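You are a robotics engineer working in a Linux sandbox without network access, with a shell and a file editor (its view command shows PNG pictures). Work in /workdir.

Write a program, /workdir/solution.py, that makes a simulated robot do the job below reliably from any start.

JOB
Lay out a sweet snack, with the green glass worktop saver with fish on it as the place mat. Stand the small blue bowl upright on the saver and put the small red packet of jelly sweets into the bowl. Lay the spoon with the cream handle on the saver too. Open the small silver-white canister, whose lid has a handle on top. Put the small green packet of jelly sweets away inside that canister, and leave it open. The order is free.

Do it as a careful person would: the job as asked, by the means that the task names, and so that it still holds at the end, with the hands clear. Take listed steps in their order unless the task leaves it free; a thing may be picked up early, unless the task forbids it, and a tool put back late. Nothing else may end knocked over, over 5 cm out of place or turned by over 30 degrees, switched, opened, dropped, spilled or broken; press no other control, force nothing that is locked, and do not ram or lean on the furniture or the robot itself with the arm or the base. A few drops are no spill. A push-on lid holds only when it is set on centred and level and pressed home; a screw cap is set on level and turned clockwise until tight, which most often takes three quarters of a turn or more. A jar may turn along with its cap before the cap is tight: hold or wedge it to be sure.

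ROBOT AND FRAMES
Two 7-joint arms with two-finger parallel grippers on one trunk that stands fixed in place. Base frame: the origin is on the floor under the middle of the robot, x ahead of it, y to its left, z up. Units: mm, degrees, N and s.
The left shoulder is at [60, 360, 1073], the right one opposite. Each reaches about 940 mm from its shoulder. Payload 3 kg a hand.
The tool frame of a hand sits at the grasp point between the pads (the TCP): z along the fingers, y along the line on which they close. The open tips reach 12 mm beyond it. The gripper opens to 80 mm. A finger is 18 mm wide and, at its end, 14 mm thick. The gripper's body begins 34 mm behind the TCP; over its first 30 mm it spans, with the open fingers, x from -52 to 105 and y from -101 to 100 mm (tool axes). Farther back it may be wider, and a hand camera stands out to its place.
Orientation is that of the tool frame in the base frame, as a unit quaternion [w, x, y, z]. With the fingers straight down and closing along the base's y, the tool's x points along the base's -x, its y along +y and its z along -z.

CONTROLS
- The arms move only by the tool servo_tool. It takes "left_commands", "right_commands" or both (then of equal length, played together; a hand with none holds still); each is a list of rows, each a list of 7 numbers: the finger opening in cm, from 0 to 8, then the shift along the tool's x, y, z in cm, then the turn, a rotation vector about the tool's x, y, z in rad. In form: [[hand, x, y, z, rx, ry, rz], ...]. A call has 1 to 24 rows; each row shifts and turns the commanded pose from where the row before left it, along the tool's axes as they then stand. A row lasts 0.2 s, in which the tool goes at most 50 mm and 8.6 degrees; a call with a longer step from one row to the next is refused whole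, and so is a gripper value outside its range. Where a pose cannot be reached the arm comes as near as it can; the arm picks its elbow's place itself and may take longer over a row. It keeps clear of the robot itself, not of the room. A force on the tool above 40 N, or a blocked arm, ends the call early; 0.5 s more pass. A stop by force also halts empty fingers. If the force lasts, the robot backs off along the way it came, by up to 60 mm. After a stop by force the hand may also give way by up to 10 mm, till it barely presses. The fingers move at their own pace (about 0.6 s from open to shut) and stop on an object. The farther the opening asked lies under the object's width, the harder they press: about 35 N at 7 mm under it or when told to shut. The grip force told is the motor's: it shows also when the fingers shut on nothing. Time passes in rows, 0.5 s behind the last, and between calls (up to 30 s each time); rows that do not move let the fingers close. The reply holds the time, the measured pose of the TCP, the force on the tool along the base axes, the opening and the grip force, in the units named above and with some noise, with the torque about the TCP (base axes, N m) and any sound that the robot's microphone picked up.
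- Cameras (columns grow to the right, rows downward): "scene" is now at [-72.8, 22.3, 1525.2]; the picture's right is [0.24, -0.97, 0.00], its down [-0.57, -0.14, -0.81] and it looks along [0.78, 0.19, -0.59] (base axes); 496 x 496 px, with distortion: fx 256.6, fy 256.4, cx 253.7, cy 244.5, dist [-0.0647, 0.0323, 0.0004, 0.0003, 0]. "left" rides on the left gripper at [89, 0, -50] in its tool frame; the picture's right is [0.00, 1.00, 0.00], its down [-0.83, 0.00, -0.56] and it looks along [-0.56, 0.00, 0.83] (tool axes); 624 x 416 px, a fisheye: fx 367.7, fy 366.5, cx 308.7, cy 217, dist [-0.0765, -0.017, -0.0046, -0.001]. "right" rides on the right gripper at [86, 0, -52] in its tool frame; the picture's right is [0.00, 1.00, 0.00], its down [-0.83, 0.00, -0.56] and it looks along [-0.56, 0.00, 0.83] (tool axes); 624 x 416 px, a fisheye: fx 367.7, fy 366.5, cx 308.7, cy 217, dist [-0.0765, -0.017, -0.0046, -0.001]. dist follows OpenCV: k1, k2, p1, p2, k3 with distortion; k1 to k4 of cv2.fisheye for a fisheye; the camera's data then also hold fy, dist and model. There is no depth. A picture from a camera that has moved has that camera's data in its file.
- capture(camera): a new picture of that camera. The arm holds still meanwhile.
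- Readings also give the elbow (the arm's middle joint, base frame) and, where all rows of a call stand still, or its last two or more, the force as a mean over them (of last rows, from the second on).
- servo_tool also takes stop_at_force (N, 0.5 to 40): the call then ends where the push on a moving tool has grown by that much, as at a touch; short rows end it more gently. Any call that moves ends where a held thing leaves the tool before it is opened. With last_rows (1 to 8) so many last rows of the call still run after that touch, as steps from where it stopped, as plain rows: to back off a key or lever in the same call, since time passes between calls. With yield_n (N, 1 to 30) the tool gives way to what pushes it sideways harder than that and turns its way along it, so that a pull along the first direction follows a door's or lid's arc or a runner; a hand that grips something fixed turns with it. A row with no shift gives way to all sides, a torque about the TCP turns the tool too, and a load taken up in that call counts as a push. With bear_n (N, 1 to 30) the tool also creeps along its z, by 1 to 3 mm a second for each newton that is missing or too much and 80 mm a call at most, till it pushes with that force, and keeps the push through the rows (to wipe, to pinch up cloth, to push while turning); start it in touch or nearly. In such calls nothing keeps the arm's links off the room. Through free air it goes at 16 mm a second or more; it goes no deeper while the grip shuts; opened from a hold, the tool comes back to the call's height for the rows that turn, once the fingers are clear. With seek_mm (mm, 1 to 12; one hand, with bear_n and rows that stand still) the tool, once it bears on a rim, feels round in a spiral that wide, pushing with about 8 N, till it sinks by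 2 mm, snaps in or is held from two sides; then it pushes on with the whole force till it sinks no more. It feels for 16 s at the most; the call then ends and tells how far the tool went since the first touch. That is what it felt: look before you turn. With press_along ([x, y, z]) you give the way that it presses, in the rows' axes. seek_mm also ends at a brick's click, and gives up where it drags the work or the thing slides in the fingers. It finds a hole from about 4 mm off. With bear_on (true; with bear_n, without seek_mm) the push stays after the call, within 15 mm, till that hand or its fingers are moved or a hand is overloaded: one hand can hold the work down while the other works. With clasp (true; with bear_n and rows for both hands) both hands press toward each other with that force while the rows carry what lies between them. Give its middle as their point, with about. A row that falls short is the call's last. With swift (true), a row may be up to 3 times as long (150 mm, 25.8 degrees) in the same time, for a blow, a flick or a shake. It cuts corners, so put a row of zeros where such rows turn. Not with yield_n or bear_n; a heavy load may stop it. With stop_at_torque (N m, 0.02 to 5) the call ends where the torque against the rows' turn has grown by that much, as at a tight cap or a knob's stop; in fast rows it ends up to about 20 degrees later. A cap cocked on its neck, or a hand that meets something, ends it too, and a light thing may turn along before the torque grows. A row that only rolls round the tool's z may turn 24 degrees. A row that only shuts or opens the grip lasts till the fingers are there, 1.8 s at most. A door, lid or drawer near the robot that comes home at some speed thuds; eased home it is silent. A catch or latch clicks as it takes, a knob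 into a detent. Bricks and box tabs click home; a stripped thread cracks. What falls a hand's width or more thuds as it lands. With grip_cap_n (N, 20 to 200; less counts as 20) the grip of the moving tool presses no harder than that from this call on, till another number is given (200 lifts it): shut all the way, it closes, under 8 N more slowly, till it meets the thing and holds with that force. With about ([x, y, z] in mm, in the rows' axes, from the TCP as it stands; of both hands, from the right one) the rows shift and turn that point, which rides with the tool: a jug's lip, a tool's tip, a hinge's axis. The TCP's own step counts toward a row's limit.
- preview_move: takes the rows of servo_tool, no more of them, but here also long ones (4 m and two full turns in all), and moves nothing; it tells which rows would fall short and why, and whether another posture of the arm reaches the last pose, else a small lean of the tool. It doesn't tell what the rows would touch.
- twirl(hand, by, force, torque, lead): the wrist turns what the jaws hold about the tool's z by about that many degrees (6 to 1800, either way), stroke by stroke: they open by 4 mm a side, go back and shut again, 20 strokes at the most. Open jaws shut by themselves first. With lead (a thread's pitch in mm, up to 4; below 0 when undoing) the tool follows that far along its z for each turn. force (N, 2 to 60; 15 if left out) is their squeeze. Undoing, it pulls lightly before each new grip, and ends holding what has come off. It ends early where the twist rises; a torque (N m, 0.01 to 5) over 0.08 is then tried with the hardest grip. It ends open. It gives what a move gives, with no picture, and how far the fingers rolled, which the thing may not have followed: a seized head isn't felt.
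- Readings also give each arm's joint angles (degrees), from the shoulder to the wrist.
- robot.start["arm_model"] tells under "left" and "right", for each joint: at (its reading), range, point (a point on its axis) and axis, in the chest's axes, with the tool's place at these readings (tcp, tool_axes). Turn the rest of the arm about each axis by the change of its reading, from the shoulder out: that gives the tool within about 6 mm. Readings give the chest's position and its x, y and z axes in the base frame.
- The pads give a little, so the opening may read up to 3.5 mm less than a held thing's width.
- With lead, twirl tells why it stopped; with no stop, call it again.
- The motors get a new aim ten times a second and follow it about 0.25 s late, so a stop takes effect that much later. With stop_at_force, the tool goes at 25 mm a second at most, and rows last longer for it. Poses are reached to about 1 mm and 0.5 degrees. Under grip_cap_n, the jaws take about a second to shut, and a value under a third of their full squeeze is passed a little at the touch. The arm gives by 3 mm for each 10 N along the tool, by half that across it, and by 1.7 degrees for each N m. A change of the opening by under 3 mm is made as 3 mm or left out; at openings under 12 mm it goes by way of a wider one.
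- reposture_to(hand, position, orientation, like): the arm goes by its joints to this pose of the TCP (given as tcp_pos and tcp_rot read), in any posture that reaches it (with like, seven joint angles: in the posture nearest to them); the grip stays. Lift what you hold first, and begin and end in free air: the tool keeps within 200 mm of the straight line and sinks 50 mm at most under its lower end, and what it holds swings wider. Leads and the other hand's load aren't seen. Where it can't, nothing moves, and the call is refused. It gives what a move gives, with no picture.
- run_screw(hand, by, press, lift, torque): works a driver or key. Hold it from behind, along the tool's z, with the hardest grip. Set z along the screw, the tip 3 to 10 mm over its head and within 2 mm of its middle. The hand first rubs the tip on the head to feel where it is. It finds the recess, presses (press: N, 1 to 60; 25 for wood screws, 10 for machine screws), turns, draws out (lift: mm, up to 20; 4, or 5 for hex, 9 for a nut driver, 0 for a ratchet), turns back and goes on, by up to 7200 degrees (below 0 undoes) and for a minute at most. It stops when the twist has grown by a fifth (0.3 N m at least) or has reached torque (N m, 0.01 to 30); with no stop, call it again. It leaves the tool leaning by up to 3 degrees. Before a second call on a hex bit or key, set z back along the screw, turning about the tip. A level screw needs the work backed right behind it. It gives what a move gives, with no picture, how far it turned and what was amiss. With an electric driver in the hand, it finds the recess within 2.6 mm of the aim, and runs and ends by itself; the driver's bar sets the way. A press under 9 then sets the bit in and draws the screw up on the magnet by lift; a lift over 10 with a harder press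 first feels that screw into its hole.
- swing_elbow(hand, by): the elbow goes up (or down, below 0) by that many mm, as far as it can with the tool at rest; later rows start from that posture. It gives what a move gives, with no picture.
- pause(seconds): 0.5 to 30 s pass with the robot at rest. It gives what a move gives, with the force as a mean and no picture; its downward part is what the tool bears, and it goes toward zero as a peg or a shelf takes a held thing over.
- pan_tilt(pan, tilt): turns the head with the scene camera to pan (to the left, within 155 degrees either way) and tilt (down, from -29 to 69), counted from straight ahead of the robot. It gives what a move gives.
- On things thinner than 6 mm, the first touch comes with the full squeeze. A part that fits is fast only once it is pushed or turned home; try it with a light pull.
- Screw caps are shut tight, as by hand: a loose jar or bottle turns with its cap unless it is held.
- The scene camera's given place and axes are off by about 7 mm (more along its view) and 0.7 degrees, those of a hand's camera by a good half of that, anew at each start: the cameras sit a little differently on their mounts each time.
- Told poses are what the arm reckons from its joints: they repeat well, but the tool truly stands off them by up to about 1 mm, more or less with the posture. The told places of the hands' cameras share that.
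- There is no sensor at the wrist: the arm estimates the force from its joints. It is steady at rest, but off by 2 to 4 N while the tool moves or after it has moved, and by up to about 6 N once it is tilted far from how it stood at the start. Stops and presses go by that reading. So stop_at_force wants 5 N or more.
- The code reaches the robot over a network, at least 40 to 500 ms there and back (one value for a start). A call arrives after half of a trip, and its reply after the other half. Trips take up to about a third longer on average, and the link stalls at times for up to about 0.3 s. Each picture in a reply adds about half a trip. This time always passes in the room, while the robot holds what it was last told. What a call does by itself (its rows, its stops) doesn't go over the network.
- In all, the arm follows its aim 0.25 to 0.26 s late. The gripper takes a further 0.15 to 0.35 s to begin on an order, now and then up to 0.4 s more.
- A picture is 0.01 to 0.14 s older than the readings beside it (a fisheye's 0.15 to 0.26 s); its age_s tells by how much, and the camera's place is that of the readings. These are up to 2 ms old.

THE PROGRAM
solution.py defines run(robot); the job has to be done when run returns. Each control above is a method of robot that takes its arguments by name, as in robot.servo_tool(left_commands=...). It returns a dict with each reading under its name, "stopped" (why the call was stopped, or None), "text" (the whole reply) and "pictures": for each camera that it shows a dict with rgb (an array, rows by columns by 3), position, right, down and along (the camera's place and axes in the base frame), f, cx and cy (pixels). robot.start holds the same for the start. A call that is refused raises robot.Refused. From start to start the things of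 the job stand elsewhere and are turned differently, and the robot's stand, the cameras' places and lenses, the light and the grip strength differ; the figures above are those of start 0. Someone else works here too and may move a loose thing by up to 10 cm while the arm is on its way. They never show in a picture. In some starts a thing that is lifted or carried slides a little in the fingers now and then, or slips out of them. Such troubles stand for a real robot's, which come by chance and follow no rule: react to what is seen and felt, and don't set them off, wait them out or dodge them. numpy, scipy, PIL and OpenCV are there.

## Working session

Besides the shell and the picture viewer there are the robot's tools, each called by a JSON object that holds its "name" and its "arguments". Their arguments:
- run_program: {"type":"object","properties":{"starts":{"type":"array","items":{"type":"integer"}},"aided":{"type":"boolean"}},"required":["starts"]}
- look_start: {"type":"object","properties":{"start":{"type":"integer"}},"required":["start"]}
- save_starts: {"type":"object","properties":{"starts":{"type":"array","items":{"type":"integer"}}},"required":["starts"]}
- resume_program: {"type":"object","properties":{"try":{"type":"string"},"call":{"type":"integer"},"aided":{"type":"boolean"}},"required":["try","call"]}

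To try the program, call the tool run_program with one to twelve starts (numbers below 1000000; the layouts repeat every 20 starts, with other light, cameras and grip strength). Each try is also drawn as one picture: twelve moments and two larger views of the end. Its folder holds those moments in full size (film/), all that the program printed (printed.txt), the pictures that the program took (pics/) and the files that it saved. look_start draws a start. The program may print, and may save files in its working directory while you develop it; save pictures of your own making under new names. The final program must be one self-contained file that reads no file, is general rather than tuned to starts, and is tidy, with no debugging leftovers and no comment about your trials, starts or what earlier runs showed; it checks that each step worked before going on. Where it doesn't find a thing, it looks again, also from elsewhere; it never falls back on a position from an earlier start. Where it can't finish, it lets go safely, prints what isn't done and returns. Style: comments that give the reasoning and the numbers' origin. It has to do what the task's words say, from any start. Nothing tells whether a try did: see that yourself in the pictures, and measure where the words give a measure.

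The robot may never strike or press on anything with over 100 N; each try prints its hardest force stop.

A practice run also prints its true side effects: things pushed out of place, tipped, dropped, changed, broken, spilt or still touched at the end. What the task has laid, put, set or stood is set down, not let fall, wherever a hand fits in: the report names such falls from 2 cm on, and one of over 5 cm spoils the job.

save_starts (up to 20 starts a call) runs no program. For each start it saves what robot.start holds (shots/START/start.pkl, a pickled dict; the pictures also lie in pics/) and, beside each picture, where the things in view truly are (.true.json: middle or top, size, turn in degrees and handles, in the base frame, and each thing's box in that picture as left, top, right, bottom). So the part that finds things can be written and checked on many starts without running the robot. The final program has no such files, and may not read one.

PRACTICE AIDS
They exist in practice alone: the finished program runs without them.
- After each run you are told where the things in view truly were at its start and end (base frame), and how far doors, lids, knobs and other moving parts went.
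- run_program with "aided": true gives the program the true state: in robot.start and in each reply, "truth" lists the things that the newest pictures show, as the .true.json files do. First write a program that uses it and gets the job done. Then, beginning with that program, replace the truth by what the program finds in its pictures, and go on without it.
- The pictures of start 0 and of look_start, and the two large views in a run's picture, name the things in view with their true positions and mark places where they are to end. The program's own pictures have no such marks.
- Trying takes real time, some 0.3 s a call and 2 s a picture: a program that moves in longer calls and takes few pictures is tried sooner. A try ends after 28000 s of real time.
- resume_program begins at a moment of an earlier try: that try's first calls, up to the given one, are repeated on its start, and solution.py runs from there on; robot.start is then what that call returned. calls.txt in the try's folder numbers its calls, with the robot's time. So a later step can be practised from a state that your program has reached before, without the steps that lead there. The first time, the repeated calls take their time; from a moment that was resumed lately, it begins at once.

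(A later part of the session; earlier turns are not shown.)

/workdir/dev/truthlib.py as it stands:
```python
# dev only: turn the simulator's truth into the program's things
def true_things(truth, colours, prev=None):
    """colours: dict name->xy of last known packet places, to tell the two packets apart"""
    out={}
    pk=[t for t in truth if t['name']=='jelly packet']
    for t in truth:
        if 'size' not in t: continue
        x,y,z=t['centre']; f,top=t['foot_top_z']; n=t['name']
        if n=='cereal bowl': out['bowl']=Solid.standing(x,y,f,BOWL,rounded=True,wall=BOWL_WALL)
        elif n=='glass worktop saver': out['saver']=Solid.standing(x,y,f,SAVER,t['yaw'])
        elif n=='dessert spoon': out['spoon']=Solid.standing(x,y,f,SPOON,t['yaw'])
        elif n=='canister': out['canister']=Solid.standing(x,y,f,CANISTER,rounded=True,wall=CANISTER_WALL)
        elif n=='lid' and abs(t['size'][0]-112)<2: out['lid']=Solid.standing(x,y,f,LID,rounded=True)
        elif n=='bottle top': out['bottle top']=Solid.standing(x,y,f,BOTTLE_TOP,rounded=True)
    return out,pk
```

```bash
cd /workdir; cat src/c_arm.py src/d_plan.py
```

```text
# ---------------------------------------------------------------- moving

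def line(start, end, mm=14.0, degrees=2.6):
    """Poses from one to the other.  Three of the usual steps stay within a row's 50 mm and 8.6 degrees."""
    steps = max(length(end[:3] - start[:3]) / mm, length(end[3:] - start[3:]) / degrees)
    return np.linspace(start, end, int(steps) + 2)


def eased(leg, pace):
    """One pose for each row along a leg, at up to `pace` of its steps, starting and ending slowly."""
    rows, speeds = 0, np.zeros(0)
    while speeds.sum() * pace < len(leg) - 1:
        rows += 1
        speeds = np.minimum(np.arange(1, rows + 1), np.arange(rows, 0, -1)).clip(max=3) / 3
    if rows > 24:
        return eased(leg[:len(leg) // 2 + 1], pace) + eased(leg[len(leg) // 2:], pace)
    at = speeds.cumsum() / speeds.sum() * (len(leg) - 1)
    return [np.column_stack([np.interp(at, np.arange(len(leg)), column) for column in leg.T])]


class Arm:
    """One arm: what it can reach, what it holds, and the calls that move it."""
    UPPER, FORE = 326.6, 392.8        # shoulder to elbow and elbow to wrist, from the arm model
    NECK, OFFSET = 207.0, 88.0        # the wrist lies so far behind the TCP, and so far off its axis
    LIMB = 58.0                       # radius of the balls that stand for wrist and forearm

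    def __init__(self, robot, side):
        start = robot.start
        self.robot, self.side = robot, side
        self.sign = 1 if side == "left" else -1
        self.shoulder = np.add(start["chest position"], start["arm_model"][side]["point"][0])
        self.read(start)
        self.asked = self.width       # the opening it is told to have
        self.holding = self.load = None       # name of what it holds, and that solid in the tool frame
        self.camera_shift = mounting_error(start["pictures"][side], self.pose, self.width)

    def read(self, reply):
        w, x, y, z = reply[f"{self.side}_tcp_rot"]
        axes = Rotation.from_quat([x, y, z, w]).as_matrix()
        yaw, pitch, roll = Rotation.from_matrix(axes @ DOWN).as_euler("ZYX", degrees=True)
        self.pose = self.unwound(np.array([*reply[f"{self.side}_tcp_pos"], yaw, -pitch, roll]))
        self.width = reply[f"{self.side}_width"]

    def wrist(self, poses):
        """Place of the wrist and the direction in which it stands off the tool's axis."""
        along = tool_axes(poses)[..., 2]
        neck = poses[..., :3] - self.NECK * along
        home = self.shoulder - neck
        off = unit(home - along * (home * along).sum(-1, keepdims=True))
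        return neck + self.OFFSET * off, off

    def twist(self, poses):
        """Angle of the last joint, counted from where the camera faces outward: -29 to 299."""
        off = np.einsum("...i,...ij->...j", self.wrist(poses)[1], tool_axes(poses))
        return (self.sign * (180 + heading(off)) + 45) % 360 - 45

    def unwound(self, poses):
        """The same poses with their yaw counted as the last joint turns, for it cannot go round."""
        out = np.array(poses, float)
        about = heading(out[..., :3] - self.shoulder) + self.sign * self.twist(out)
        out[..., 3] = about + wrap(out[..., 3] - about)
        return out

    def strain(self, poses):
        """0 for easy poses and 1 shortly before the elbow or a wrist joint is at its end."""
        span = self.wrist(poses)[0] - self.shoulder
        stretch = length(span)        # 719 with the elbow straight
        slant = np.clip((self.FORE ** 2 + stretch ** 2 - self.UPPER ** 2) / (2 * self.FORE * stretch), -1, 1)
        aim = (unit(span) * tool_axes(poses)[..., 2]).sum(-1)
        bend = np.degrees(np.arccos(aim) - np.arccos(slant)) - 12.1       # sixth joint: -33 at the least
        twist = self.twist(poses)
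        return np.maximum.reduce([(stretch - 660) / 52, (400 - stretch) / 65, (5 - bend) / 25,
                                  (10 - twist) / 27, (twist - 260) / 27, 0 * twist])

    def drawn_in(self, poses):
        """Poses that are too far for the arm, drawn level toward the shoulder."""
        out = np.array(poses, float)
        for _ in range(3):
            span = self.wrist(out)[0] - self.shoulder
            out[..., :2] -= unit(span[..., :2]) * np.maximum(length(span) - 713, 0)[..., None]
        return out

    def limbs(self, poses):
        """Middles of balls round wrist and forearm, which is taken to hang as low as it can."""
        along = tool_axes(poses)[..., 2]
        wrist, off = self.wrist(poses)
        across, home = np.cross(along, off), unit(self.shoulder - wrist)
        return np.stack([poses[..., :3] - back * along for back in (155, 205, 240)]
                        + [wrist + up * home + side * across for up in (0, 80, 160, 240) for side in (-50, 0, 50)], -2)

    def skin(self):
        return np.vstack([hand_skin(round(self.width))] + ([self.load.skin()] if self.holding else []))

    def send(self, poses, **options):
        """One row for each pose.  Tells whether the call was stopped."""
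        chain = np.vstack([self.pose, poses])
        axes = tool_axes(chain)
        shifts = np.einsum("ni,nij->nj", np.diff(chain[:, :3], axis=0), axes[:-1]) / 10
        turns = Rotation.from_matrix(np.swapaxes(axes[:-1], 1, 2) @ axes[1:]).as_rotvec()
        rows = np.column_stack([np.full(len(shifts), self.asked / 10), shifts, turns])
        reply = self.robot.servo_tool(**{f"{self.side}_commands": rows.tolist()}, **options)
        self.read(reply)
        if self.holding and self.width < 3:       # the thinnest thing it holds is the bowl's 6 mm wall
            lost, self.holding = self.holding, None
            raise Setback(f"the {lost} slipped out of the {self.side} hand")
        return bool(reply["stopped"])

    def miss(self, poses):
        """How far the tool is from poses; a degree counts as 2 mm, its effect at the shell's ends."""
        return length(poses[..., :3] - self.pose[:3]) + 2 * length(wrap(poses[..., 3:] - self.pose[3:]))

    def follow(self, legs):
        """Move through free air, slower with a load, in as few calls as there can be."""
        calls = []
        for part in (part for leg in legs for part in eased(leg, 2 if self.holding else 3)):
            if calls and len(calls[-1]) + len(part) <= 24:
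                part = np.vstack([calls.pop(), part])
            calls.append(part)
        for poses in calls:
            if self.send(poses) or self.miss(poses[-1]) > 12:
                raise Setback(f"the {self.side} arm did not get where it was sent")

    def feel(self, goal, step=5.0, force=6.0):
        """Creep to a pose, by `step` mm a row.  Tells whether it touched something before."""
        while True:
            poses = line(self.pose, goal, step)[1:]
            if self.send(poses[:24], stop_at_force=force):
                return True
            if len(poses) <= 24:
                return False
            if self.miss(poses[23]) > 12:
                raise Setback(f"the {self.side} arm did not get where it was sent")

    def grip(self, opening):
        if opening != self.asked:
            self.asked = opening
            self.send(self.pose)


# ---------------------------------------------------------------- planning

Grasps = namedtuple("Grasps", "poses costs width opening")
Places = namedtuple("Places", "hovers poses costs vessel")
Move = namedtuple("Move", "cost arm hover pose")

HOVER = 90.0          # so far behind a grasp, the hand's camera has the thing in its middle
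RETREAT = 70.0        # draws the fingers clear of anything they have let go
GROUND = ("worktop", "side top", "saver")


def gaps(obstacles, arm, poses, skin):
    """Clearance of each obstacle from the arm and the points on its tool, at each pose."""
    points, limbs = carried(skin, poses), arm.limbs(poses)
    out = []
    for solid in obstacles.values():
        gap = solid.distance(limbs).min(-1) - arm.LIMB
        near = solid.distance(poses[..., :3]) < length(skin).max() + 40
        if near.any():
            gap[near] = np.minimum(gap[near], solid.distance(points[near]).min(-1))
        out.append(gap)
    return np.stack(out, -1)


def ranked(obstacles, arm, hovers, poses, costs, close, stages):
    """The moves that are in reach and clear, best first.

    Each stage is (from, to, points on the tool).  The ground and the thing named by `close` may
    come within 1.5 mm.  The rest is known less well: it must stay 6 mm off and should stay 25.
    """
    near = np.array([name in GROUND or name == close for name in obstacles])
    ends = [shifted(poses, up=25)] + [end for stage in stages for end in stage[:2]]
    strain = np.max([arm.strain(end) for end in ends], 0)
    hovers, poses = arm.unwound(hovers), arm.unwound(poses)
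    # Less turning is better, and a move that the hand is already poised for is worth keeping.
    costs = costs + 25 * strain ** 2 + 0.04 * length(hovers[:, 3:] - arm.pose[3:]) + 15 * np.tanh(arm.miss(hovers) / 60)
    lowest = carried(np.vstack([part.corners() for part in HAND_PARTS]), poses)[..., 2].min(1)
    order = [i for i in np.argsort(costs) if strain[i] < 1 and lowest[i] > TOP + 1.5]
    waiting = []
    while order:
        batch, order = order[:12], order[12:]
        gap = np.min([gaps(obstacles, arm, np.linspace(start[batch], end[batch], 4), skin).min(0)
                      for start, end, skin in stages], 0)
        for i, tight, wide in zip(batch, gap[:, near].min(1), gap[:, ~near].min(1)):
            if tight > 1.5 and wide > 6:
                heapq.heappush(waiting, (costs[i] + 1.5 * max(25 - wide, 0) + 3 * max(5 - tight, 0), i))
        while waiting and (not order or waiting[0][0] <= costs[order[0]]):
            cost, i = heapq.heappop(waiting)
            yield Move(cost, arm, hovers[i], poses[i])


def pickings(things, name, arm, grasps):
    hovers = shifted(grasps.poses, back=HOVER)
    # The outlines of lid and spoon are wider than knob and handle, and would seem in their own way.
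    obstacles = without(things, name) if name in ("lid", "spoon") else things
    stages = [(hovers, grasps.poses, hand_skin(grasps.opening))]
    return ranked(obstacles, arm, hovers, grasps.poses, grasps.costs, name, stages)


def release_opening(width, places):
    """In a vessel the fingers have room to open by just 4 mm a side."""
    return min(round(width) + (8 if places.vessel else 26), 80)


def placings(others, arm, load, width, places):
    hand = hand_skin(release_opening(width, places))
    stages = [(places.hovers, shifted(places.poses, up=4), np.vstack([hand, load.skin()])),
              (places.poses, shifted(places.poses, back=RETREAT), hand)]
    return ranked(others, arm, places.hovers, places.poses, places.costs, places.vessel, stages)


def as_held(thing, pose):
    """The thing in the tool frame, once the closing jaws have turned it square and centred it."""
    load = thing.moved(thing.centre, turn(2, wrap(4 * (pose[3] - thing.yaw)) / 4) @ thing.axes).into(pose)
    if thing.wall is None:
        load.centre[1] = 0
    return load


def transfer(things, name, arms, grasps_of, places_for):
    """The best grasp after which the thing can also be put down, or None."""
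    grasps, others = grasps_of(things[name]), without(things, name)
    picks = heapq.merge(*(pickings(things, name, arm, grasps) for arm in arms), key=lambda move: move.cost)

    def whole_cost(pick):
        load = as_held(things[name], pick.pose)
        put = next(placings(others, pick.arm, load, grasps.width, places_for(others, load)), None)
        return put and pick.cost + put.cost

    priced = ((whole_cost(pick), pick) for pick in islice(picks, 150))
    feasible = islice((pair for pair in priced if pair[0] is not None), 8)
    return min(feasible, key=lambda pair: pair[0], default=(None, None))[1]


def route(things, arm, goal):
    """Legs of the lowest clear way to a pose: up, across and down.  Low, so that a slip is harmless."""
    goal = arm.unwound(goal)
    obstacles, skin = without(things, arm.holding), arm.skin()
    margin = np.array([12 if name in GROUND else 18 for name in obstacles])
    for height in np.arange(min(arm.pose[2], goal[2]), 1330, 12):
        ends = [shifted(end, up=max(height - end[2], 0)) for end in (arm.pose, goal)]
        rise, cross, sink = (arm.drawn_in(line(a, b)) for a, b in zip([arm.pose, *ends], [*ends, goal]))
        if obstacles:
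            if (gaps(obstacles, arm, cross, skin) < margin).any():
                continue
            upright = [gaps(obstacles, arm, leg, skin) for leg in (rise, sink[::-1])]
            if any((gap < np.minimum(gap[0] - 1.5, 4)).any() for gap in upright):
                continue
        if arm.strain(cross).max() < 1.4:
            return [leg for leg in (rise, cross, sink) if length(leg[-1] - leg[0]) > 0.1]
    raise Setback(f"there is no clear way for the {arm.side} arm")


# Grasps.  Their costs are in mm of clearance that one would give up for a handier grasp.

def pinches(points, yaw, tilt, floor):
    """Poses at these points, raised where a fingertip's edge would come within 2 mm of the floor."""
    lean = np.radians(tilt)
    height = np.maximum(points[:, 2], floor + 2 + 12 * np.cos(lean) + 9 * np.abs(np.sin(lean)))
    return np.column_stack([points[:, :2], height, yaw, tilt, 0 * yaw])


def spoon_grasps(spoon):
    """By the handle, best near the middle of the spoon, where it balances."""
    out, flip, skew, tilt = grid((22, 36, 50, 64), (0, 180), (0, -12, 12), (0, 12, 24, 36, 48, -12))
    points = spoon.centre - out[:, None] * spoon.axes[:, 0]
    poses = pinches(points, spoon.yaw + flip + skew, tilt, spoon.foot)
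    return Grasps(poses, 0.5 * out + abs(skew) + 0.4 * abs(tilt) + 6 * (tilt < 0), HANDLE[1], 30)


def bowl_grasps(bowl):
    """By the near rim, 9 mm down, with the pads as slanted as the wall so that it stays level."""
    side, flip = grid(np.arange(-70, 71, 7), (-1, 1))
    points = bowl.centre - 69 * toward(side) + (0, 0, BOWL[2] / 2 - 9)
    poses = np.column_stack([points, side + 90 * flip, 0 * side, -BOWL_FLARE * flip])
    return Grasps(poses, 0.15 * abs(side), 6.5, 36)


def lid_grasps(lid):
    yaw, tilt = grid(np.arange(0, 360, 10), (0, 10, 20, 28, 35, 42))
    points = lid.centre - 3 * np.sin(np.radians(tilt))[:, None] * toward(yaw)     # the pads' middle is 3 mm ahead
    return Grasps(pinches(points, yaw, tilt, lid.foot + LID_DOME), 0.4 * tilt, 20.0, 50)


def packet_grasps(packet, width, tilts, slides, depth):
    """Across the given width, `depth` under the top and slid toward the hand's back.

    Skewed grasps get past a neighbour, and the closing jaws turn the packet square.
    """
    ahead = packet.yaw + (90 if packet.size[0] == width else 0)
    slide, flip, skew, tilt = grid(slides, (0, 180), (0, -8, 8, -16, 16, -22, 22), tilts)
    points = packet.centre - slide[:, None] * toward(ahead + flip) + (0, 0, packet.size[2] / 2 - depth)
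    poses = pinches(points, ahead + flip + skew, tilt, packet.foot)
    costs = 0.4 * abs(slide - slides[0]) + 1.5 * abs(skew) + 0.5 * abs(tilt - tilts[0]) + 6 * (tilt < 0)
    return Grasps(poses, costs, width, min(round(width) + 30, 80))


def broad(packet):
    """The greatest width that fits the jaws, as the packet lies."""
    return PACKET[1] if PACKET[1] in packet.size[:2] else PACKET[2]


def level_grasps(packet):
    return packet_grasps(packet, broad(packet), (0, 12, 24, 36, 48, -12), (0, 10, -10, 20, -20, 30, -30), 9)


def tipping_grasps(packet):
    """Tilted by about 45 degrees, so that the hand is tilted no more than that after a quarter turn."""
    return packet_grasps(packet, broad(packet), (45, 40, 50), (20, 26, 14), 12)


def top_grasps(packet):
    """An upright packet by its thin side and just under its top, to reach deep into the canister."""
    return packet_grasps(packet, PACKET[2], (0, 8, 16, 22, 28, 34, 40), (0, 8), 3)


def presses(thing):
    """Poses with the lowest edge of the shut fingertips on the back of a packet or a handle."""
    leans = np.array([(0, 0), (10, 0), (-10, 0), (20, 0), (0, 10), (0, -10), (0, 18), (0, -18)])
    spots = (-25, -40, -55) if thing.size[0] == SPOON[0] else (0, -15, 15)
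    spot, yaw, lean = grid(spots, np.arange(0, 360, 15), range(len(leans)))
    poses = np.column_stack([np.zeros((len(yaw), 3)), yaw, leans[lean.astype(int)]])
    tips = carried(np.column_stack(grid((-9, 9), (-15, 15), [12])), poses)
    lowest = tips[..., 2:] < tips[..., 2:].min(1, keepdims=True) + 0.1
    poses[:, :3] = thing.centre + spot[:, None] * thing.axes[:, 0] - (tips * lowest).sum(1) / lowest.sum(1)
    poses[:, 2] += thing.size[2] / 2 + 2
    return poses, 0.4 * abs(spot - spots[0]) + length(poses[:, 4:])


def sliding(things, name, arms, grasps_of):
    """How to slide a hemmed-in thing to where it can be grasped: the move and the shift, or None."""
    thing, skin = things[name], things[name].skin()
    around = [solid for key, solid in things.items() if key != name and solid.top > thing.foot + 1]
    way, reach = grid(np.arange(0, 360, 20), (35, 60, 90, 120))
    shifts = reach[:, None] * toward(way)
    paths = skin + np.linspace(0 * shifts, shifts, 7)[:, :, None]
    clear = things["worktop"].inset(paths[-1]).min(1) > 15
    for solid in around:
        gap = solid.distance(paths).min(-1)
        clear &= (gap > np.minimum(gap[0] - 0.5, 12)).all(0)
    room = np.min([solid.distance(thing.centre + shifts + (0, 0, 30)) for solid in around], 0)
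    order = np.argsort(0.4 * reach - np.minimum(room, 125))
    poses, costs = presses(thing)
    hovers, shut = shifted(poses, back=HOVER), hand_skin(0)
    for shift in shifts[order[clear[order]]][:12]:
        after = {**things, name: thing.moved(thing.centre + shift, thing.axes)}
        if any(next(pickings(after, name, arm, grasps_of(after[name])), None) for arm in arms):
            stages = [(hovers, poses, shut), (poses, poses + (*shift, 0, 0, 0), shut)]
            moves = [next(ranked(things, arm, hovers, poses, costs, name, stages), None) for arm in arms]
            if any(moves):
                return min(filter(None, moves), key=lambda move: move.cost), shift
    return None


# Places for a load, which is given in the tool frame.

def poses_over(load, spots, yaw, lean=0.0):
    """Poses that hold the load level, but for `lean`, with its foot on each spot."""
    x, y, z = load.axes[:, 2]
    poses = np.zeros((len(spots), 6))
    poses[:, 3], poses[:, 4], poses[:, 5] = yaw, np.degrees(np.arcsin(x)) + lean, np.degrees(np.arctan2(-y, -z))
    corners = carried(load.corners(), poses)
    poses[:, :3] = spots - np.column_stack([corners[..., :2].mean(1), corners[..., 2].min(1)])
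    return poses


def on_saver(things, load, home):
    """Well inside the saver's edge and near `home` (in the saver's axes); long things square with it."""
    saver = things["saver"]
    x, y, yaw = grid(np.arange(-60, 61, 20), np.arange(-120, 161, 20), np.arange(0, 360, 15))
    spots = saver.centre + np.column_stack([x, y, 0 * x + SAVER[2] / 2]) @ saver.axes.T
    poses = poses_over(load, spots, saver.yaw + yaw)
    costs = 0.25 * np.hypot(x - home[0], y - home[1])
    if not load.rounded:
        askew = np.abs(wrap(heading(tool_axes(poses) @ load.axes[:, 0]) - saver.yaw))
        costs += 0.3 * np.minimum(askew, 180 - askew) + 0.06 * askew
    inside = saver.inset(carried(load.corners(), poses)).min(1) > 22
    return Places(shifted(poses[inside], up=25), poses[inside], costs[inside], None)


def in_bowl(things, load):
    bowl = things["bowl"]
    yaw, = grid(np.arange(0, 360, 10))
    spots = np.tile([*bowl.centre[:2], bowl.foot + BOWL_SEAT + 3], (len(yaw), 1))
    poses = poses_over(load, spots, yaw)
    return Places(shifted(poses, up=BOWL[2] - BOWL_SEAT + 20), poses, 0 * yaw, "bowl")


def in_canister(things, load):
    """As deep as the hand's shell lets it go, for that is wider than the mouth.

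    Where the canister is far off, the packet goes in leaning: the more tilt, the more reach.
    """
    canister = things["canister"]
    yaw, ahead, lean, spare = grid(np.arange(0, 360, 10), (0, -5, 5, 10), (0, 7, 14), (0, 4, 9))
    spots = canister.centre + ahead[:, None] * toward(yaw)
    spots[:, 2] = RIM + 20
    hovers, poses = poses_over(load, spots, yaw, lean), poses_over(load, spots, yaw)
    poses[:, 2] -= carried(SHELL.corners(), poses)[..., 2].min(1) - (RIM + 3 + spare)
    return Places(hovers, poses, 0.3 * abs(ahead) + 0.5 * lean + 2 * spare, "canister")


def aside(things, load):
    """On the bare worktop, clear of its edges and its things, and toward its front middle."""
    near, right, _ = things["worktop"].corners().min(0)
    x, y = grid(near + np.arange(60, 380, 22), right + np.arange(50, 500, 22))
    spots = np.column_stack([x, y, 0 * x + TOP])
    radius = (load.size[0] if load.rounded else length(load.size[:2])) / 2
    room = np.min([-solid.inset(spots) for solid in things.values() if TOP - 5 < solid.foot < RIM], 0) - radius
    free = (room > 12) & (np.minimum(x - near, y - right) > radius + 25)
    costs = 0.08 * np.hypot(x - near - 130, y - right - 230) + 0.3 * np.maximum(70 - room, 0)
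    index, yaw = grid(np.flatnonzero(free), np.arange(0, 360, 20))
    poses = poses_over(load, spots[index.astype(int)], yaw)
    return Places(shifted(poses, up=25), poses, costs[index.astype(int)], None)


def tipped_aside(things, load):
    """The same, on that end of the load which points away from the hand."""
    return aside(things, load.footed(turn(1, 90) @ load.axes[:, 2]))
```

```bash
cd /workdir; cat src/e_job.py; cat dev/wrap.py dev/build.sh
```

```text
# ---------------------------------------------------------------- the job

Goal = namedtuple("Goal", "words needs met step")

# Tilted by 42 degrees and 370 mm up, above all that stands there, a hand's camera sees the
# worktop from its front edge to its back row.  These are places for it, by x and y.
LOOKOUTS = ((630, -90), (660, 280), (700, 60), (580, -230), (690, 430), (570, 140), (700, -140))
PARKED = (520, 470)


def lookout(arm, x, y):
    """The camera side faces outward, a little toward the middle of the last joint's range."""
    return np.array([x, y, TOP + 370, heading(np.array([x, y]) - arm.shoulder[:2]) / 2 + 12 * arm.sign, 42, 0])


class Job:
    def __init__(self, robot):
        self.robot = robot
        self.arms = [Arm(robot, "left"), Arm(robot, "right")]
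        self.active = self.arms[1]
        self.things = {}
        self.ranges = {}              # from how far each thing's place was measured
        self.fresh = set()            # things seen since there was last a reason to doubt their place
        self.steps = 0
        self.goals = (
            Goal("lay the spoon on the saver", ("saver", "spoon"), partial(self.lies_on_saver, "spoon"), self.lay_spoon),
            Goal("stand the bowl on the saver", ("saver", "bowl"), partial(self.lies_on_saver, "bowl"), self.stand_bowl),
            Goal("put the red packet into the bowl", ("bowl", "red packet"),
                 partial(self.is_in, "red packet", "bowl"), self.serve_red),
            Goal("put the green packet into the canister", ("canister", "green packet"),
                 partial(self.is_in, "green packet", "canister"), self.store_green),
            Goal("open the canister", ("canister",), self.is_open, self.open_canister))

    # Looking

    def look(self, arm):
        """Bring the things up to date from a new picture.  Gives those that it shows."""
        picture = self.robot.capture(camera=arm.side)["pictures"][arm.side]
        view = View(picture, arm.pose, arm.width, arm.camera_shift)
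        if arm.holding:
            arm.load = in_hand(view, arm)
            view.hide(arm.load.out_of(arm.pose))
        found = sightings(view, self.things, arm.holding)
        for name, solid in found.items():
            distance = length(solid.centre - view.eye)
            # A view from farther off is less exact, by about 2 % of its range, so it only tells of moves.
            if distance < 1.2 * self.ranges.get(name, np.inf) or apart(solid, self.things[name]) > 6 + distance / 50:
                self.things[name], self.ranges[name] = solid, distance
        if "canister" in found and "lid" not in found and not self.is_open():
            del self.things["lid"]    # the mouth shows, so the lid is elsewhere
            self.ranges.pop("lid", None)
        self.fresh.update(found)
        return found

    def look_from(self, x, y):
        """With the hand that is at work, unless the place is well over on the other's side."""
        arm = self.active if self.active.sign * y > -130 else self.other(self.active)
        self.travel(arm, arm.drawn_in(lookout(arm, x, y)))
        self.look(arm)

    def locate(self, name):
        """Make sure of where a thing is: look over its last place, then from every lookout."""
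        last = [self.things[name].centre[:2]] if name in self.things else []
        for x, y in [(np.clip(x - 50, 600, 700), y) for x, y in last] + list(LOOKOUTS):
            if name not in self.fresh:
                self.look_from(x, y)
        if name not in self.fresh:
            raise Setback(f"the {name} is nowhere to be seen")

    # Moving things

    def other(self, arm):
        return self.arms[arm is self.arms[0]]

    def park(self, arm):
        pose = lookout(arm, PARKED[0], arm.sign * PARKED[1])
        if arm.miss(pose) > 30:
            arm.follow(route(self.things, arm, pose))

    def travel(self, arm, goal):
        self.park(self.other(arm))
        self.active = arm
        arm.follow(route(self.things, arm, goal))

    def take(self, name, grasps_of, places_for):
        """Grasp a thing so that it can go to one of the places.  Gives the arm, or None if none can."""
        plan = transfer(self.things, name, self.arms, grasps_of, places_for)
        if plan is None:
            return None
        grasps = grasps_of(self.things[name])
        for _ in range(4):            # it may have been moved while the hand was on its way
            arm = plan.arm
            self.travel(arm, plan.hover)
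            arm.grip(grasps.opening)
            self.fresh.discard(name)
            self.look(arm)
            self.locate(name)
            plan = transfer(self.things, name, self.arms, grasps_of, places_for)
            if plan is None or grasps_of(self.things[name]).width != grasps.width:
                raise Setback(f"the {name} lies otherwise than it seemed")
            if plan.arm is arm and arm.miss(plan.hover) < 50:
                break
        else:
            raise Setback(f"the {name} keeps changing its place")

        del self.ranges[name]
        self.fresh.discard(name)
        arm.follow([line(arm.pose, shifted(plan.pose, back=HOVER / 2))])
        if arm.feel(plan.pose):
            arm.feel(plan.pose, step=2.0, force=8.0)       # a stop by noise does not come twice
        if arm.miss(plan.pose) < 7:
            arm.grip(0)
            if abs(arm.width - grasps.width) < 3.5:
                arm.holding, arm.load = name, as_held(self.things[name], arm.pose)
                return arm
        arm.grip(grasps.opening)
        arm.follow([line(arm.pose, plan.hover)])
        raise Setback(f"the {arm.side} hand did not get hold of the {name}")

    def choose_place(self, arm, places_for, suits):
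        """The best place for the load; one that `suits` the next step goes before the others."""
        others = without(self.things, arm.holding)
        places = places_for(others, arm.load)
        first = None
        for plan in islice(placings(others, arm, arm.load, arm.width, places), 25):
            first = first or plan
            if suits is None or suits({**others, arm.holding: arm.load.out_of(plan.pose).footed(np.eye(3)[2])}):
                return plan, places
        if first is None:
            raise Setback(f"there is no room for the {arm.holding}")
        return first, places

    def put(self, arm, places_for, suits=None):
        name = arm.holding
        plan, places = self.choose_place(arm, places_for, suits)
        for _ in range(4):            # the place may have changed on the way, and so may the hold
            self.travel(arm, plan.hover)
            seen = self.look(arm)
            for rise in (60, 130):
                if places.vessel and places.vessel not in seen:
                    self.travel(arm, arm.drawn_in(shifted(plan.hover, up=rise)))
                    seen = self.look(arm)
            if places.vessel and places.vessel not in seen:
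                self.fresh.discard(places.vessel)
                raise Setback(f"the {places.vessel} is no longer there")
            plan, places = self.choose_place(arm, places_for, suits)
            if arm.miss(plan.hover) < 40 or length(arm.pose[:2] - plan.hover[:2]) < 15:
                break
        else:
            raise Setback(f"the place for the {name} keeps changing")

        arm.follow([line(arm.pose, plan.hover)])
        if places.vessel == "canister":       # the packet cannot be lowered till it touches
            goal, step, slack = plan.pose, 5.0, 8
        else:
            goal, step, slack = shifted(plan.pose, up=-14), 2.5, 20
        if arm.feel(goal, step, 5.0) and arm.pose[2] > plan.pose[2] + 5:
            arm.feel(goal, 2.0, 8.0)
        if arm.pose[2] > plan.pose[2] + slack:
            arm.follow([line(arm.pose, plan.hover)])
            raise Setback(f"the {name} met something on its way down")
        self.let_go(arm, release_opening(arm.width, places))

    def let_go(self, arm, opening):
        self.things[arm.holding], arm.holding = arm.load.out_of(arm.pose), None
        arm.grip(opening)
        clear = shifted(arm.pose, back=RETREAT)
        arm.feel(shifted(arm.pose, back=25), force=10.0)
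        arm.follow([line(arm.pose, clear)])

    def move(self, name, grasps_of, places_for, suits=None):
        arm = self.take(name, grasps_of, places_for)
        if arm:
            self.put(arm, places_for, suits)
        return bool(arm)

    def bring(self, name, grasps_of, places_for, suits=None):
        """Move a thing to its place or, where no hand can do that at once, to where one can."""
        def handier(things):
            return transfer(things, name, self.arms, grasps_of, places_for) is not None

        any_grasps = level_grasps if name in PACKETS else grasps_of
        if not self.move(name, grasps_of, places_for, suits) and not self.move(name, any_grasps, aside, handier):
            self.slide_out(name, any_grasps)

    def slide_out(self, name, grasps_of):
        """Draw a low thing away from its neighbours with the shut fingertips on its back."""
        plan = self.things[name].size[2] < 35 and sliding(self.things, name, self.arms, grasps_of)
        if not plan:
            raise Setback(f"no hand can get at the {name}")
        arm = plan[0].arm
        self.travel(arm, plan[0].hover)
        arm.grip(0)
        self.fresh.discard(name)
        self.look(arm)
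        plan = name in self.fresh and sliding(self.things, name, [arm], grasps_of)
        if not plan or arm.miss(plan[0].hover) > 50:
            raise Setback(f"the {name} lies otherwise than it seemed")
        move, shift = plan
        del self.ranges[name]
        self.fresh.discard(name)
        arm.follow([line(arm.pose, shifted(move.pose, back=25))])
        if arm.feel(shifted(move.pose, up=-8), 2.5, 5.0) and arm.miss(move.pose) < 8:
            down = -tool_axes(arm.pose)[2]
            arm.send(line(arm.pose, arm.pose + (*shift, 0, 0, 0), 6.0), bear_n=8, press_along=down.tolist())
        arm.follow([line(arm.pose, shifted(arm.pose, back=40))])

    def free_hands(self):
        """After a setback, set down what is still held: on a free spot, or else on what is below."""
        for arm in self.arms:
            try:
                if arm.holding:
                    self.put(arm, aside)
            except Setback:
                if arm.holding:
                    arm.feel(shifted(arm.pose, up=TOP - arm.pose[2]))
                    self.let_go(arm, 80)

    # The goals and the steps toward them

    def lies_on_saver(self, name):
        return self.things["saver"].inset(self.things[name].corners()).min() > 2

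    def is_in(self, name, vessel):
        return apart(self.things[name], self.things[vessel]) < 35 and self.things[name].centre[2] < self.things[vessel].top

    def is_open(self):
        return "lid" not in self.things or self.things["lid"].foot < RIM - 50

    def lay_spoon(self):
        """First of all, since beside the bowl there would be little room for the hand."""
        self.bring("spoon", spoon_grasps, partial(on_saver, home=(0, 100)))

    def stand_bowl(self):
        self.bring("bowl", bowl_grasps, partial(on_saver, home=(-20, -60)))

    def serve_red(self):
        if self.things["red packet"].size[2] == PACKET[0]:        # on its end it would stick out
            self.bring("red packet", tipping_grasps, tipped_aside)
        else:
            self.bring("red packet", level_grasps, in_bowl)

    def store_green(self):
        """Lying flat, the packet is as wide as the mouth, so it is first stood on its end."""
        def ready(things):
            return transfer(without(things, "lid"), "green packet", self.arms, top_grasps, in_canister) is not None

        if self.things["green packet"].size[2] < PACKET[0]:
            self.bring("green packet", tipping_grasps, tipped_aside, ready)
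        elif not self.is_open():
            self.open_canister()
        else:
            self.bring("green packet", top_grasps, in_canister)

    def open_canister(self):
        try:
            self.bring("lid", lid_grasps, aside)
        finally:
            self.fresh.discard("canister")

    def work_at(self, goal):
        """Step toward a goal until a picture shows it met, or until it has failed too often."""
        for _ in range(10):
            try:
                for name in ("worktop", *goal.needs):
                    self.locate(name)
                if goal.met():
                    return True
                self.steps += 1
                goal.step()
            except Setback as setback:
                print(f"Setback: {setback}.")
                self.free_hands()
        return False

    def do(self):
        """Gives the goals that are not met."""
        for x, y in LOOKOUTS[:2]:
            self.look_from(x, y)
        for _ in range(4):            # done only when a fresh look at everything finds nothing to do
            self.steps = 0
            unmet = [goal for goal in self.goals if not self.work_at(goal)]
            if not self.steps:
                break
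            self.fresh &= {"worktop"}
        for arm in self.arms:
            self.park(arm)
        return unmet


def run(robot):
    unmet = Job(robot).do()
    for goal in unmet:
        print(f"Not done: {goal.words}.")
    if not unmet:
        print("The snack is laid out and the green packet is in the open canister.")


# ======== development wrapper ========
import pickle, time
np.set_printoptions(suppress=True,linewidth=200,legacy='1.25')
class Spy:
    def __init__(s,r): s.r=r; s.start=r.start; s.Refused=r.Refused; s.n=0; s.truth=None; s.last=r.start
    def capture(s,camera):
        rep=s.r.capture(camera=camera); s.n+=1; s.truth=rep.get('truth'); s.pic=rep['pictures'][camera]; s.cam=camera; return rep
    def servo_tool(s,**k):
        rep=s.r.servo_tool(**k); s.n+=1; s.last=rep; a='left' if 'left_commands' in k else 'right'
        if rep['stopped'] or VERBOSE:
            print(f"   #{s.n} t{rep['time']:.0f} {a[0]} rows {len(k[a+'_commands'])} {'g' if 'stop_at_force' in k else ''} p {np.round(rep[a+'_tcp_pos'],1)} q {np.round(rep[a+'_joint angles']).astype(int)} w {rep[a+'_width']} F {rep[a+'_ft_force']} {(rep['stopped'] or '')[:110]}")
        return rep
_sight=sightings; _run=run; _look=Job.look; _take=Job.take; _let=Job.let_go; _inhand=in_hand
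PK={}
def tthings():
    if not SPY.truth: return {},[]
    th,pk=true_things(SPY.truth,None)
    if 'corner' not in PK:
        for lay in LAY.values():
            if any(list(t['centre'][:2])==lay['red'] for t in SPY.start['truth'] if t['name']=='jelly packet'):
                PK['corner']=lay['corner']; PK['red packet']=np.array([*lay['red'],925.])
                PK['green packet']=[np.array(t['centre']) for t in SPY.start['truth'] if t['name']=='jelly packet' and list(t['centre'][:2])!=lay['red']][0]
    for a in JOB.arms:
        if a.holding in PACKETS: PK[a.holding]=a.load.out_of(a.pose).centre
    from itertools import permutations
    best=min(permutations(PACKETS,len(pk)),key=lambda ns:sum(length(PK[n]-t['centre']) for n,t in zip(ns,pk)))
    for n,t in zip(best,pk):
        PK[n]=np.array(t['centre']); h=t['foot_top_z'][1]-t['foot_top_z'][0]
        th[n]=Solid(t['centre'],LIES[0 if h<55 else 1 if h<75 else 2],turn(2,t['yaw']+(90 if h>=75 else 0))); th[n].tilt=t['tilt']
    if 'canister' in th and 'lid' not in th and not PK.get('off'):
        th['lid']=Solid.standing(*th['canister'].centre[:2],1031,LID,rounded=True)
    return th,pk
def sightings(view,known,held):
    t0=time.process_time(); th,_=tthings(); arm=[a for a in JOB.arms if a.side==SPY.cam][0]
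    if held=='lid': PK['off']=True
    dump=lambda d:{n:(o.centre,o.size,o.axes,o.rounded,o.wall) for n,o in d.items()}
    rec=dict(pic=SPY.pic,pose=arm.pose,width=arm.width,shift=arm.camera_shift,held=held,known=dump(known),load=dump({'l':arm.load}) if held else None,truth=dump(th),raw=SPY.truth,corner=PK.get('corner'))
    found=_sight(view,known,held); rec['found']=dump(found); pickle.dump(rec,open(f'view{SPY.n:03d}.pkl','wb'))
    msg=[]
    if 'worktop' in found: msg.append(f"corner {found['worktop'].corners().min(0)[:2]} vs {PK.get('corner')}")
    if HELP and 'worktop' not in known and th: found.update(fixtures(*PK['corner']))
    for n in ('saver','bowl','spoon','red packet','green packet','lid','canister','bottle top','jar'):
        f,t=found.get(n),th.get(n)
        if n==held:
            if t is not None: msg.append(f"HELD {n} {(arm.load.out_of(arm.pose).centre-t.centre).round()} tilt {[r['tilt'] for r in SPY.truth if r['centre']==t.centre.round().tolist()]}")
            continue
        bad=f is None
        if f is not None and t is not None:
            e=f.centre-t.centre; ey=0 if f.rounded else wrap(f.yaw-t.yaw) if n=='spoon' else wrap(2*(f.yaw-t.yaw))/2
            bad=length(e)>14 or (abs(ey)>12 and f.size[2]<80) or (f.size!=t.size).any()
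            msg.append(f"{n[:5]}{'!!' if bad else ''} {e[0]:.0f},{e[1]:.0f}"+(f",z{e[2]:.0f}" if abs(e[2])>2 else '')+('' if f.rounded else f" {ey:.0f}d"))
        elif f is not None: msg.append(f"{n[:5]} at {f.centre.round().astype(int)}"+('' if f.rounded else f' {f.yaw:.0f}d'))
        if HELP and bad and t is not None and (f is not None or n not in JOB.fresh or (held and n in('bowl','canister'))):
            uv=view.pixels(t.centre)
            if f is not None or (abs(uv-view.MIDDLE)<(330,200)).all(): found[n]=t; msg.append(f'[{n[:5]} given]')
    print(f" LOOK #{SPY.n} {arm.side[0]} {arm.pose.round().astype(int)} cpu {time.process_time()-t0:.1f}: "+' | '.join(msg))
    return found
def take(self,name,*a):
    arm=_take(self,name,*a); print('TAKE',name,arm and (arm.side,arm.pose.round(1),arm.width),'t',SPY.last['time']); return arm
def let_go(self,arm,opening):
    print('PUT',arm.holding,arm.side,arm.pose.round(1),'foot',round(arm.load.out_of(arm.pose).foot,1),'F',SPY.last[arm.side+'_ft_force'])
    if arm.holding in PACKETS: PK[arm.holding]=arm.load.out_of(arm.pose).centre
    _let(self,arm,opening)
Job.take=take; Job.let_go=let_go; _init=Job.__init__
def init(self,robot):
    global JOB; JOB=self; _init(self,robot)
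Job.__init__=init
def run(robot):
    global SPY; SPY=Spy(robot); _run(SPY); print('END t',SPY.last['time'],'cpu',time.process_time())
#!/bin/bash
# build.sh final | dev HELP VERBOSE
cd /workdir
cat src/*.py > solution.py
if [ "$1" = dev ]; then
  { echo; echo "HELP=$2; VERBOSE=$3; LAY=$(cat dev/layouts.json)"; cat dev/truthlib.py dev/wrap.py; } >> solution.py
fi
python3 -m py_compile solution.py && rm -rf __pycache__
```

```bash
cd /workdir; ls runs/ runs/008_start0 runs/008_start0/pics | head -120; grep -v '^   #' runs/008_start0/printed.txt | cut -c1-260; cat dev/truthlib.py dev/mont.py dev/layouts.py
```

```text
runs/:
002_start7
003_start0
004_start0
005_start0
006_start0
008_start0

runs/008_start0:
calls.txt
film
film.png
pics
printed.txt
solution.py
view004.pkl
view007.pkl
view010.pkl
view015.pkl
view022.pkl
view025.pkl
view030.pkl
view037.pkl
view040.pkl
view047.pkl
view049.pkl
view054.pkl
view061.pkl
view064.pkl
view070.pkl
view077.pkl
view081.pkl
view086.pkl
view093.pkl
view096.pkl
view098.pkl
view103.pkl
view111.pkl
view114.pkl

runs/008_start0/pics:
000_left.json
000_left.png
000_right.json
000_right.png
000_scene.json
000_scene.png
006_right.json
006_right.png
010_left.json
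010_left.png
014_left.json
014_left.png
021_left.json
021_left.png
030_left.json
030_left.png
034_left.json
034_left.png
040_left.json
040_left.png
049_left.json
049_left.png
053_left.json
053_left.png
062_left.json
062_left.png
065_left.json
065_left.png
072_left.json
072_left.png
081_left.json
081_left.png
085_left.json
085_left.png
093_left.json
093_left.png
101_left.json
101_left.png
106_right.json
106_right.png
112_right.json
112_right.png
120_right.json
120_right.png
124_right.json
124_right.png
126_right.json
126_right.png
132_right.json
132_right.png
141_right.json
141_right.png
145_left.json
145_left.png
 LOOK #4 r [ 630  -90 1280    1   42    0] cpu 0.5: corner [ 539. -219.] vs [533, -222] | saver 4,6 -1d | bowl 5,-2 | spoon!! 473,47 76d | [spoon given] | red p -1,6 -5d | green 2,3 -1d | lid!! 63,14,z-121 | [lid given] | [canis given] | bottl at [768 165 931]
 LOOK #7 l [ 660  280 1281    9   42    0] cpu 0.2: saver -0,6 -0d | bowl 1,4 | lid!! 145,567 | [lid given] | canis!! 145,567 | [canis given] | bottl 2,5 | jar at [950 224 985]
 LOOK #10 l [ 630  -27 1014   12    0    0] cpu 0.7: spoon!! 91,20 179d | [spoon given] | red p -0,2 -1d | green -3,1 -0d
TAKE spoon ('left', array([630.2, -26.3, 923.9,  11.7,   0.1,  -0. ]), 13.0) t 32.2
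 LOOK #15 l [676 240 955   0   0   0] cpu 0.2: HELD spoon [-1.  1. -0.] tilt [0]
PUT spoon left [676.7 241.1 929.6  -0.2  -0.    0. ] foot 915.6 F [1.1, -0.9, -0.4]
 LOOK #22 l [ 605  243 1279    6   42   -1] cpu 0.5: saver 1,5 0d | bowl 1,4 | spoon -1,4 -0d | red p 0,5 -2d | bottl 1,4
 LOOK #25 l [ 768  345 1042   90    0  -21] cpu 0.1: bowl -3,3 | jar at [955 220 985]
TAKE bowl ('left', array([798.2, 343.3, 957.9,  89.7,   0.1, -21.2]), 6.1) t 62.4
 LOOK #30 l [610 416 987  75   0 -21] cpu 0.1: HELD bowl [ 1. -3.  1.] tilt []
PUT bowl left [608.7 418.5 963.3  75.1   0.3 -21.7] foot 915.3 F [-1.0, -0.2, -2.5]
 LOOK #37 l [ 626  400 1280   14   42    0] cpu 0.4: saver -1,6 0d | bowl 2,5 | spoon -0,4 0d | red p 3,5 -7d | lid!! -245,564 | [lid given] | canis!! -245,564 | [canis given] | bottl 1,6 | jar at [952 224 985]
 LOOK #40 l [ 653   72 1021   28    0    0] cpu 0.3: [red p given]
Setback: the left hand did not get hold of the red packet.
 LOOK #47 l [ 603   69 1280   -2   42    0] cpu 0.3: saver 1,6 0d | bowl 2,4 | spoon 1,5 0d | red p 3,5 1d | green!! 7,14,z28 -1d | [green given] | bottl 2,4
 LOOK #49 l [ 605   11 1021   30    0    0] cpu 0.5: [red p given]
TAKE red packet ('left', array([602.3,   4. , 931.4,  29. ,  -0.1,   0.3]), 59.8) t 108.9
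 LOOK #54 l [ 677  409 1016   30    0    0] cpu 0.1: bowl 4,5 | spoon -2,1 1d | HELD red packet [-1. -0. -2.] tilt [0]
PUT red packet left [681.1 407.8 962.5  30.1   0.6   0.1] foot 938.9 F [-1.3, 0.1, -0.1]
 LOOK #61 l [ 629  408 1279   14   42    0] cpu 0.4: saver 0,5 0d | bowl 0,5 | spoon -1,5 -1d | [red p given] | bottl 1,7 | jar at [952 224 985]
 LOOK #64 l [ 521 -182  992   45   45    0] cpu 0.3: green 1,3 1d
TAKE green packet ('left', array([ 563.5, -140.6,  928.5,   47.3,   45. ,   -0.2]), 59.8) t 144.7
 LOOK #70 l [657   7 998 100 -45   0] cpu 0.1: HELD green packet [ 0.  0. -3.] tilt [90] | [canis given]
PUT green packet left [658.5   7.1 970.5  99.8 -45.2  -0.2] foot 907.8 F [-0.7, -0.6, -1.4]
 LOOK #77 l [ 609    3 1280   -5   42    1] cpu 0.5: saver 1,7 -0d | bowl 1,3 | spoon 1,6 -0d | [green given] | lid!! 343,555,z-121 | [lid given] | bottl 3,5 | jar at [956 227 985]
 LOOK #81 r [ 766  -55 1153    0   28    0] cpu 0.4: green 3,6 81d | lid 1,0 | canis 1,0 | bottl 3,-2
TAKE lid ('right', array([ 809.1,  -53.3, 1073.3,    0.5,   28.1,   -0.3]), 19.4) t 186.6
 LOOK #86 r [ 613 -128  977    0   28    0] cpu 0.2: green!! -4,33,z-27 -8d | [green given] | HELD lid [ 1.  0. -1.] tilt [0]
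PUT lid right [ 612.9 -127.2  952.1    0.    28.2   -0.1] foot 909.6 F [1.6, 1.3, -1.0]
 LOOK #93 r [ 701  -54 1280    1   42    0] cpu 0.6: saver 3,6 -1d | green 4,1 74d | lid!! 413,477,z121 | [lid given] | canis!! 216,403 | [canis given] | bottl 3,2 | jar at [956 223 985]
 LOOK #96 r [ 648   34 1075  -69   22    0] cpu 0.2: green -0,-1 79d | bottl 1,1
 LOOK #98 r [ 627   -4 1075   10   22    0] cpu 0.3: green 0,1 79d
TAKE green packet ('right', array([660.6,   4.2, 992. ,  10. ,  21.7,  -0.2]), 29.5) t 223.9
 LOOK #103 r [ 812  -55 1150   10   29    0] cpu 0.1: HELD green packet [-1.  0. -5.] tilt [90] | [canis given] | bottl 4,-1
PUT green packet right [ 812.9  -53.3 1025.    10.2   20.9   -0.5] foot 938.1 F [0.9, 2.5, -2.0]
 LOOK #111 r [ 700  -54 1280    1   42    0] cpu 0.4: saver 3,6 -1d | bowl 5,-2 | green!! 14,3,z-4 9d | [green given] | lid!! 413,478,z121 | [lid given] | canis!! 216,404 | [canis given] | bottl 3,1 | jar at [957 224 985]
 LOOK #114 l [ 605  340 1279   11   42    0] cpu 0.3: saver 1,6 0d | bowl 0,5 | spoon 0,5 -1d | [red p given] | [green given] | [canis given] | bottl 2,6 | jar at [950 222 985]
The snack is laid out and the green packet is in the open canister.
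END t 252.3 cpu 27.54420478
# dev only: turn the simulator's truth into the program's things
def true_things(truth, colours, prev=None):
    """colours: dict name->xy of last known packet places, to tell the two packets apart"""
    out={}
    pk=[t for t in truth if t['name']=='jelly packet']
    for t in truth:
        if 'size' not in t: continue
        x,y,z=t['centre']; f,top=t['foot_top_z']; n=t['name']
        if n=='cereal bowl': out['bowl']=Solid.standing(x,y,f,BOWL,rounded=True,wall=BOWL_WALL)
        elif n=='glass worktop saver': out['saver']=Solid.standing(x,y,f,SAVER,t['yaw'])
        elif n=='dessert spoon': out['spoon']=Solid.standing(x,y,f,SPOON,t['yaw'])
        elif n=='canister': out['canister']=Solid.standing(x,y,f,CANISTER,rounded=True,wall=CANISTER_WALL)
        elif n=='lid' and abs(t['size'][0]-112)<2: out['lid']=Solid.standing(x,y,f,LID,rounded=True)
        elif n=='bottle top': out['bottle top']=Solid.standing(x,y,f,BOTTLE_TOP,rounded=True)
    return out,pk
import sys
from PIL import Image
def mont(files,out,cols=3,scale=1.0):
    ims=[Image.open(f).convert('RGB') if isinstance(f,str) else Image.fromarray(f) for f in files]
    ims=[i.resize((int(i.width*scale),int(i.height*scale)),Image.LANCZOS) for i in ims]
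    w=max(i.width for i in ims); h=max(i.height for i in ims); rows=(len(ims)+cols-1)//cols
    M=Image.new('RGB',(w*cols,h*rows))
    for i,im in enumerate(ims): M.paste(im,((i%cols)*w,(i//cols)*h))
    M.save(out)
if __name__=='__main__': mont(sys.argv[4:],sys.argv[1],int(sys.argv[2]),float(sys.argv[3]))
import pickle,json,sys,glob
import numpy as np
exec(''.join(open(f).read() for f in sorted(glob.glob('/workdir/src/*.py'))))
def truth(s):
    th={}
    for k in (s%20,s%20+20):
      for c in ['scene','left','right']:
        for t in json.load(open(f'/workdir/shots/{k}/pics/000_{c}.true.json'))['things']:
            th[(t['name'],tuple(t['centre']))]=t
    return list(th.values())
class Stub:
    def __init__(s,d): s.start=d
if __name__=='__main__':
    from collections import Counter
    out={}
    for s in range(20):
        cs=[]; cols={}
        for k in (s,s+20):
            d=pickle.load(open(f'/workdir/shots/{k}/start.pkl','rb'))
            for side in ('left','right'):
                a=Arm(Stub(d),side); v=View(d['pictures'][side],a.pose,80,a.camera_shift)
                c=find_corner(v)
                if c: cs.append(c)
                for t in truth(s):
                    if t['name']=='jelly packet':
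                        so=Solid.standing(*t['centre'][:2],TOP,PACKET,t['yaw'])
                        cols.setdefault(tuple(t['centre'][:2]),[]).append(v.mean(v.reddish(),so)[0]-v.mean(v.greenish(),so)[0])
        off={'medicine bottle cap':(300,-94),'wipes pack':(192,-133),'kettle lid':(117,1014)}
        c=[(t['centre'][0]-off[t['name']][0],t['centre'][1]-off[t['name']][1]) for t in truth(s) if t['name'] in off]
        print(c,np.round(cs).tolist()); c=c[0] if c else Counter((533 if x<558 else 583,int(round((y+272)/50))*50-272) for x,y in cs if y>-350).most_common(1)[0][0]
        red=max(cols,key=lambda k:sum(cols[k]))
        out[s]={'corner':c,'red':red}
        print(s,c,red,s>11 and [(t['name'][:6],t['centre'][:2],t.get('yaw')) for t in truth(s) if t['name'] in('jelly packet','dessert spoon','canister','cereal bowl','glass worktop saver')])
    json.dump(out,open('/workdir/dev/layouts.json','w'))
```

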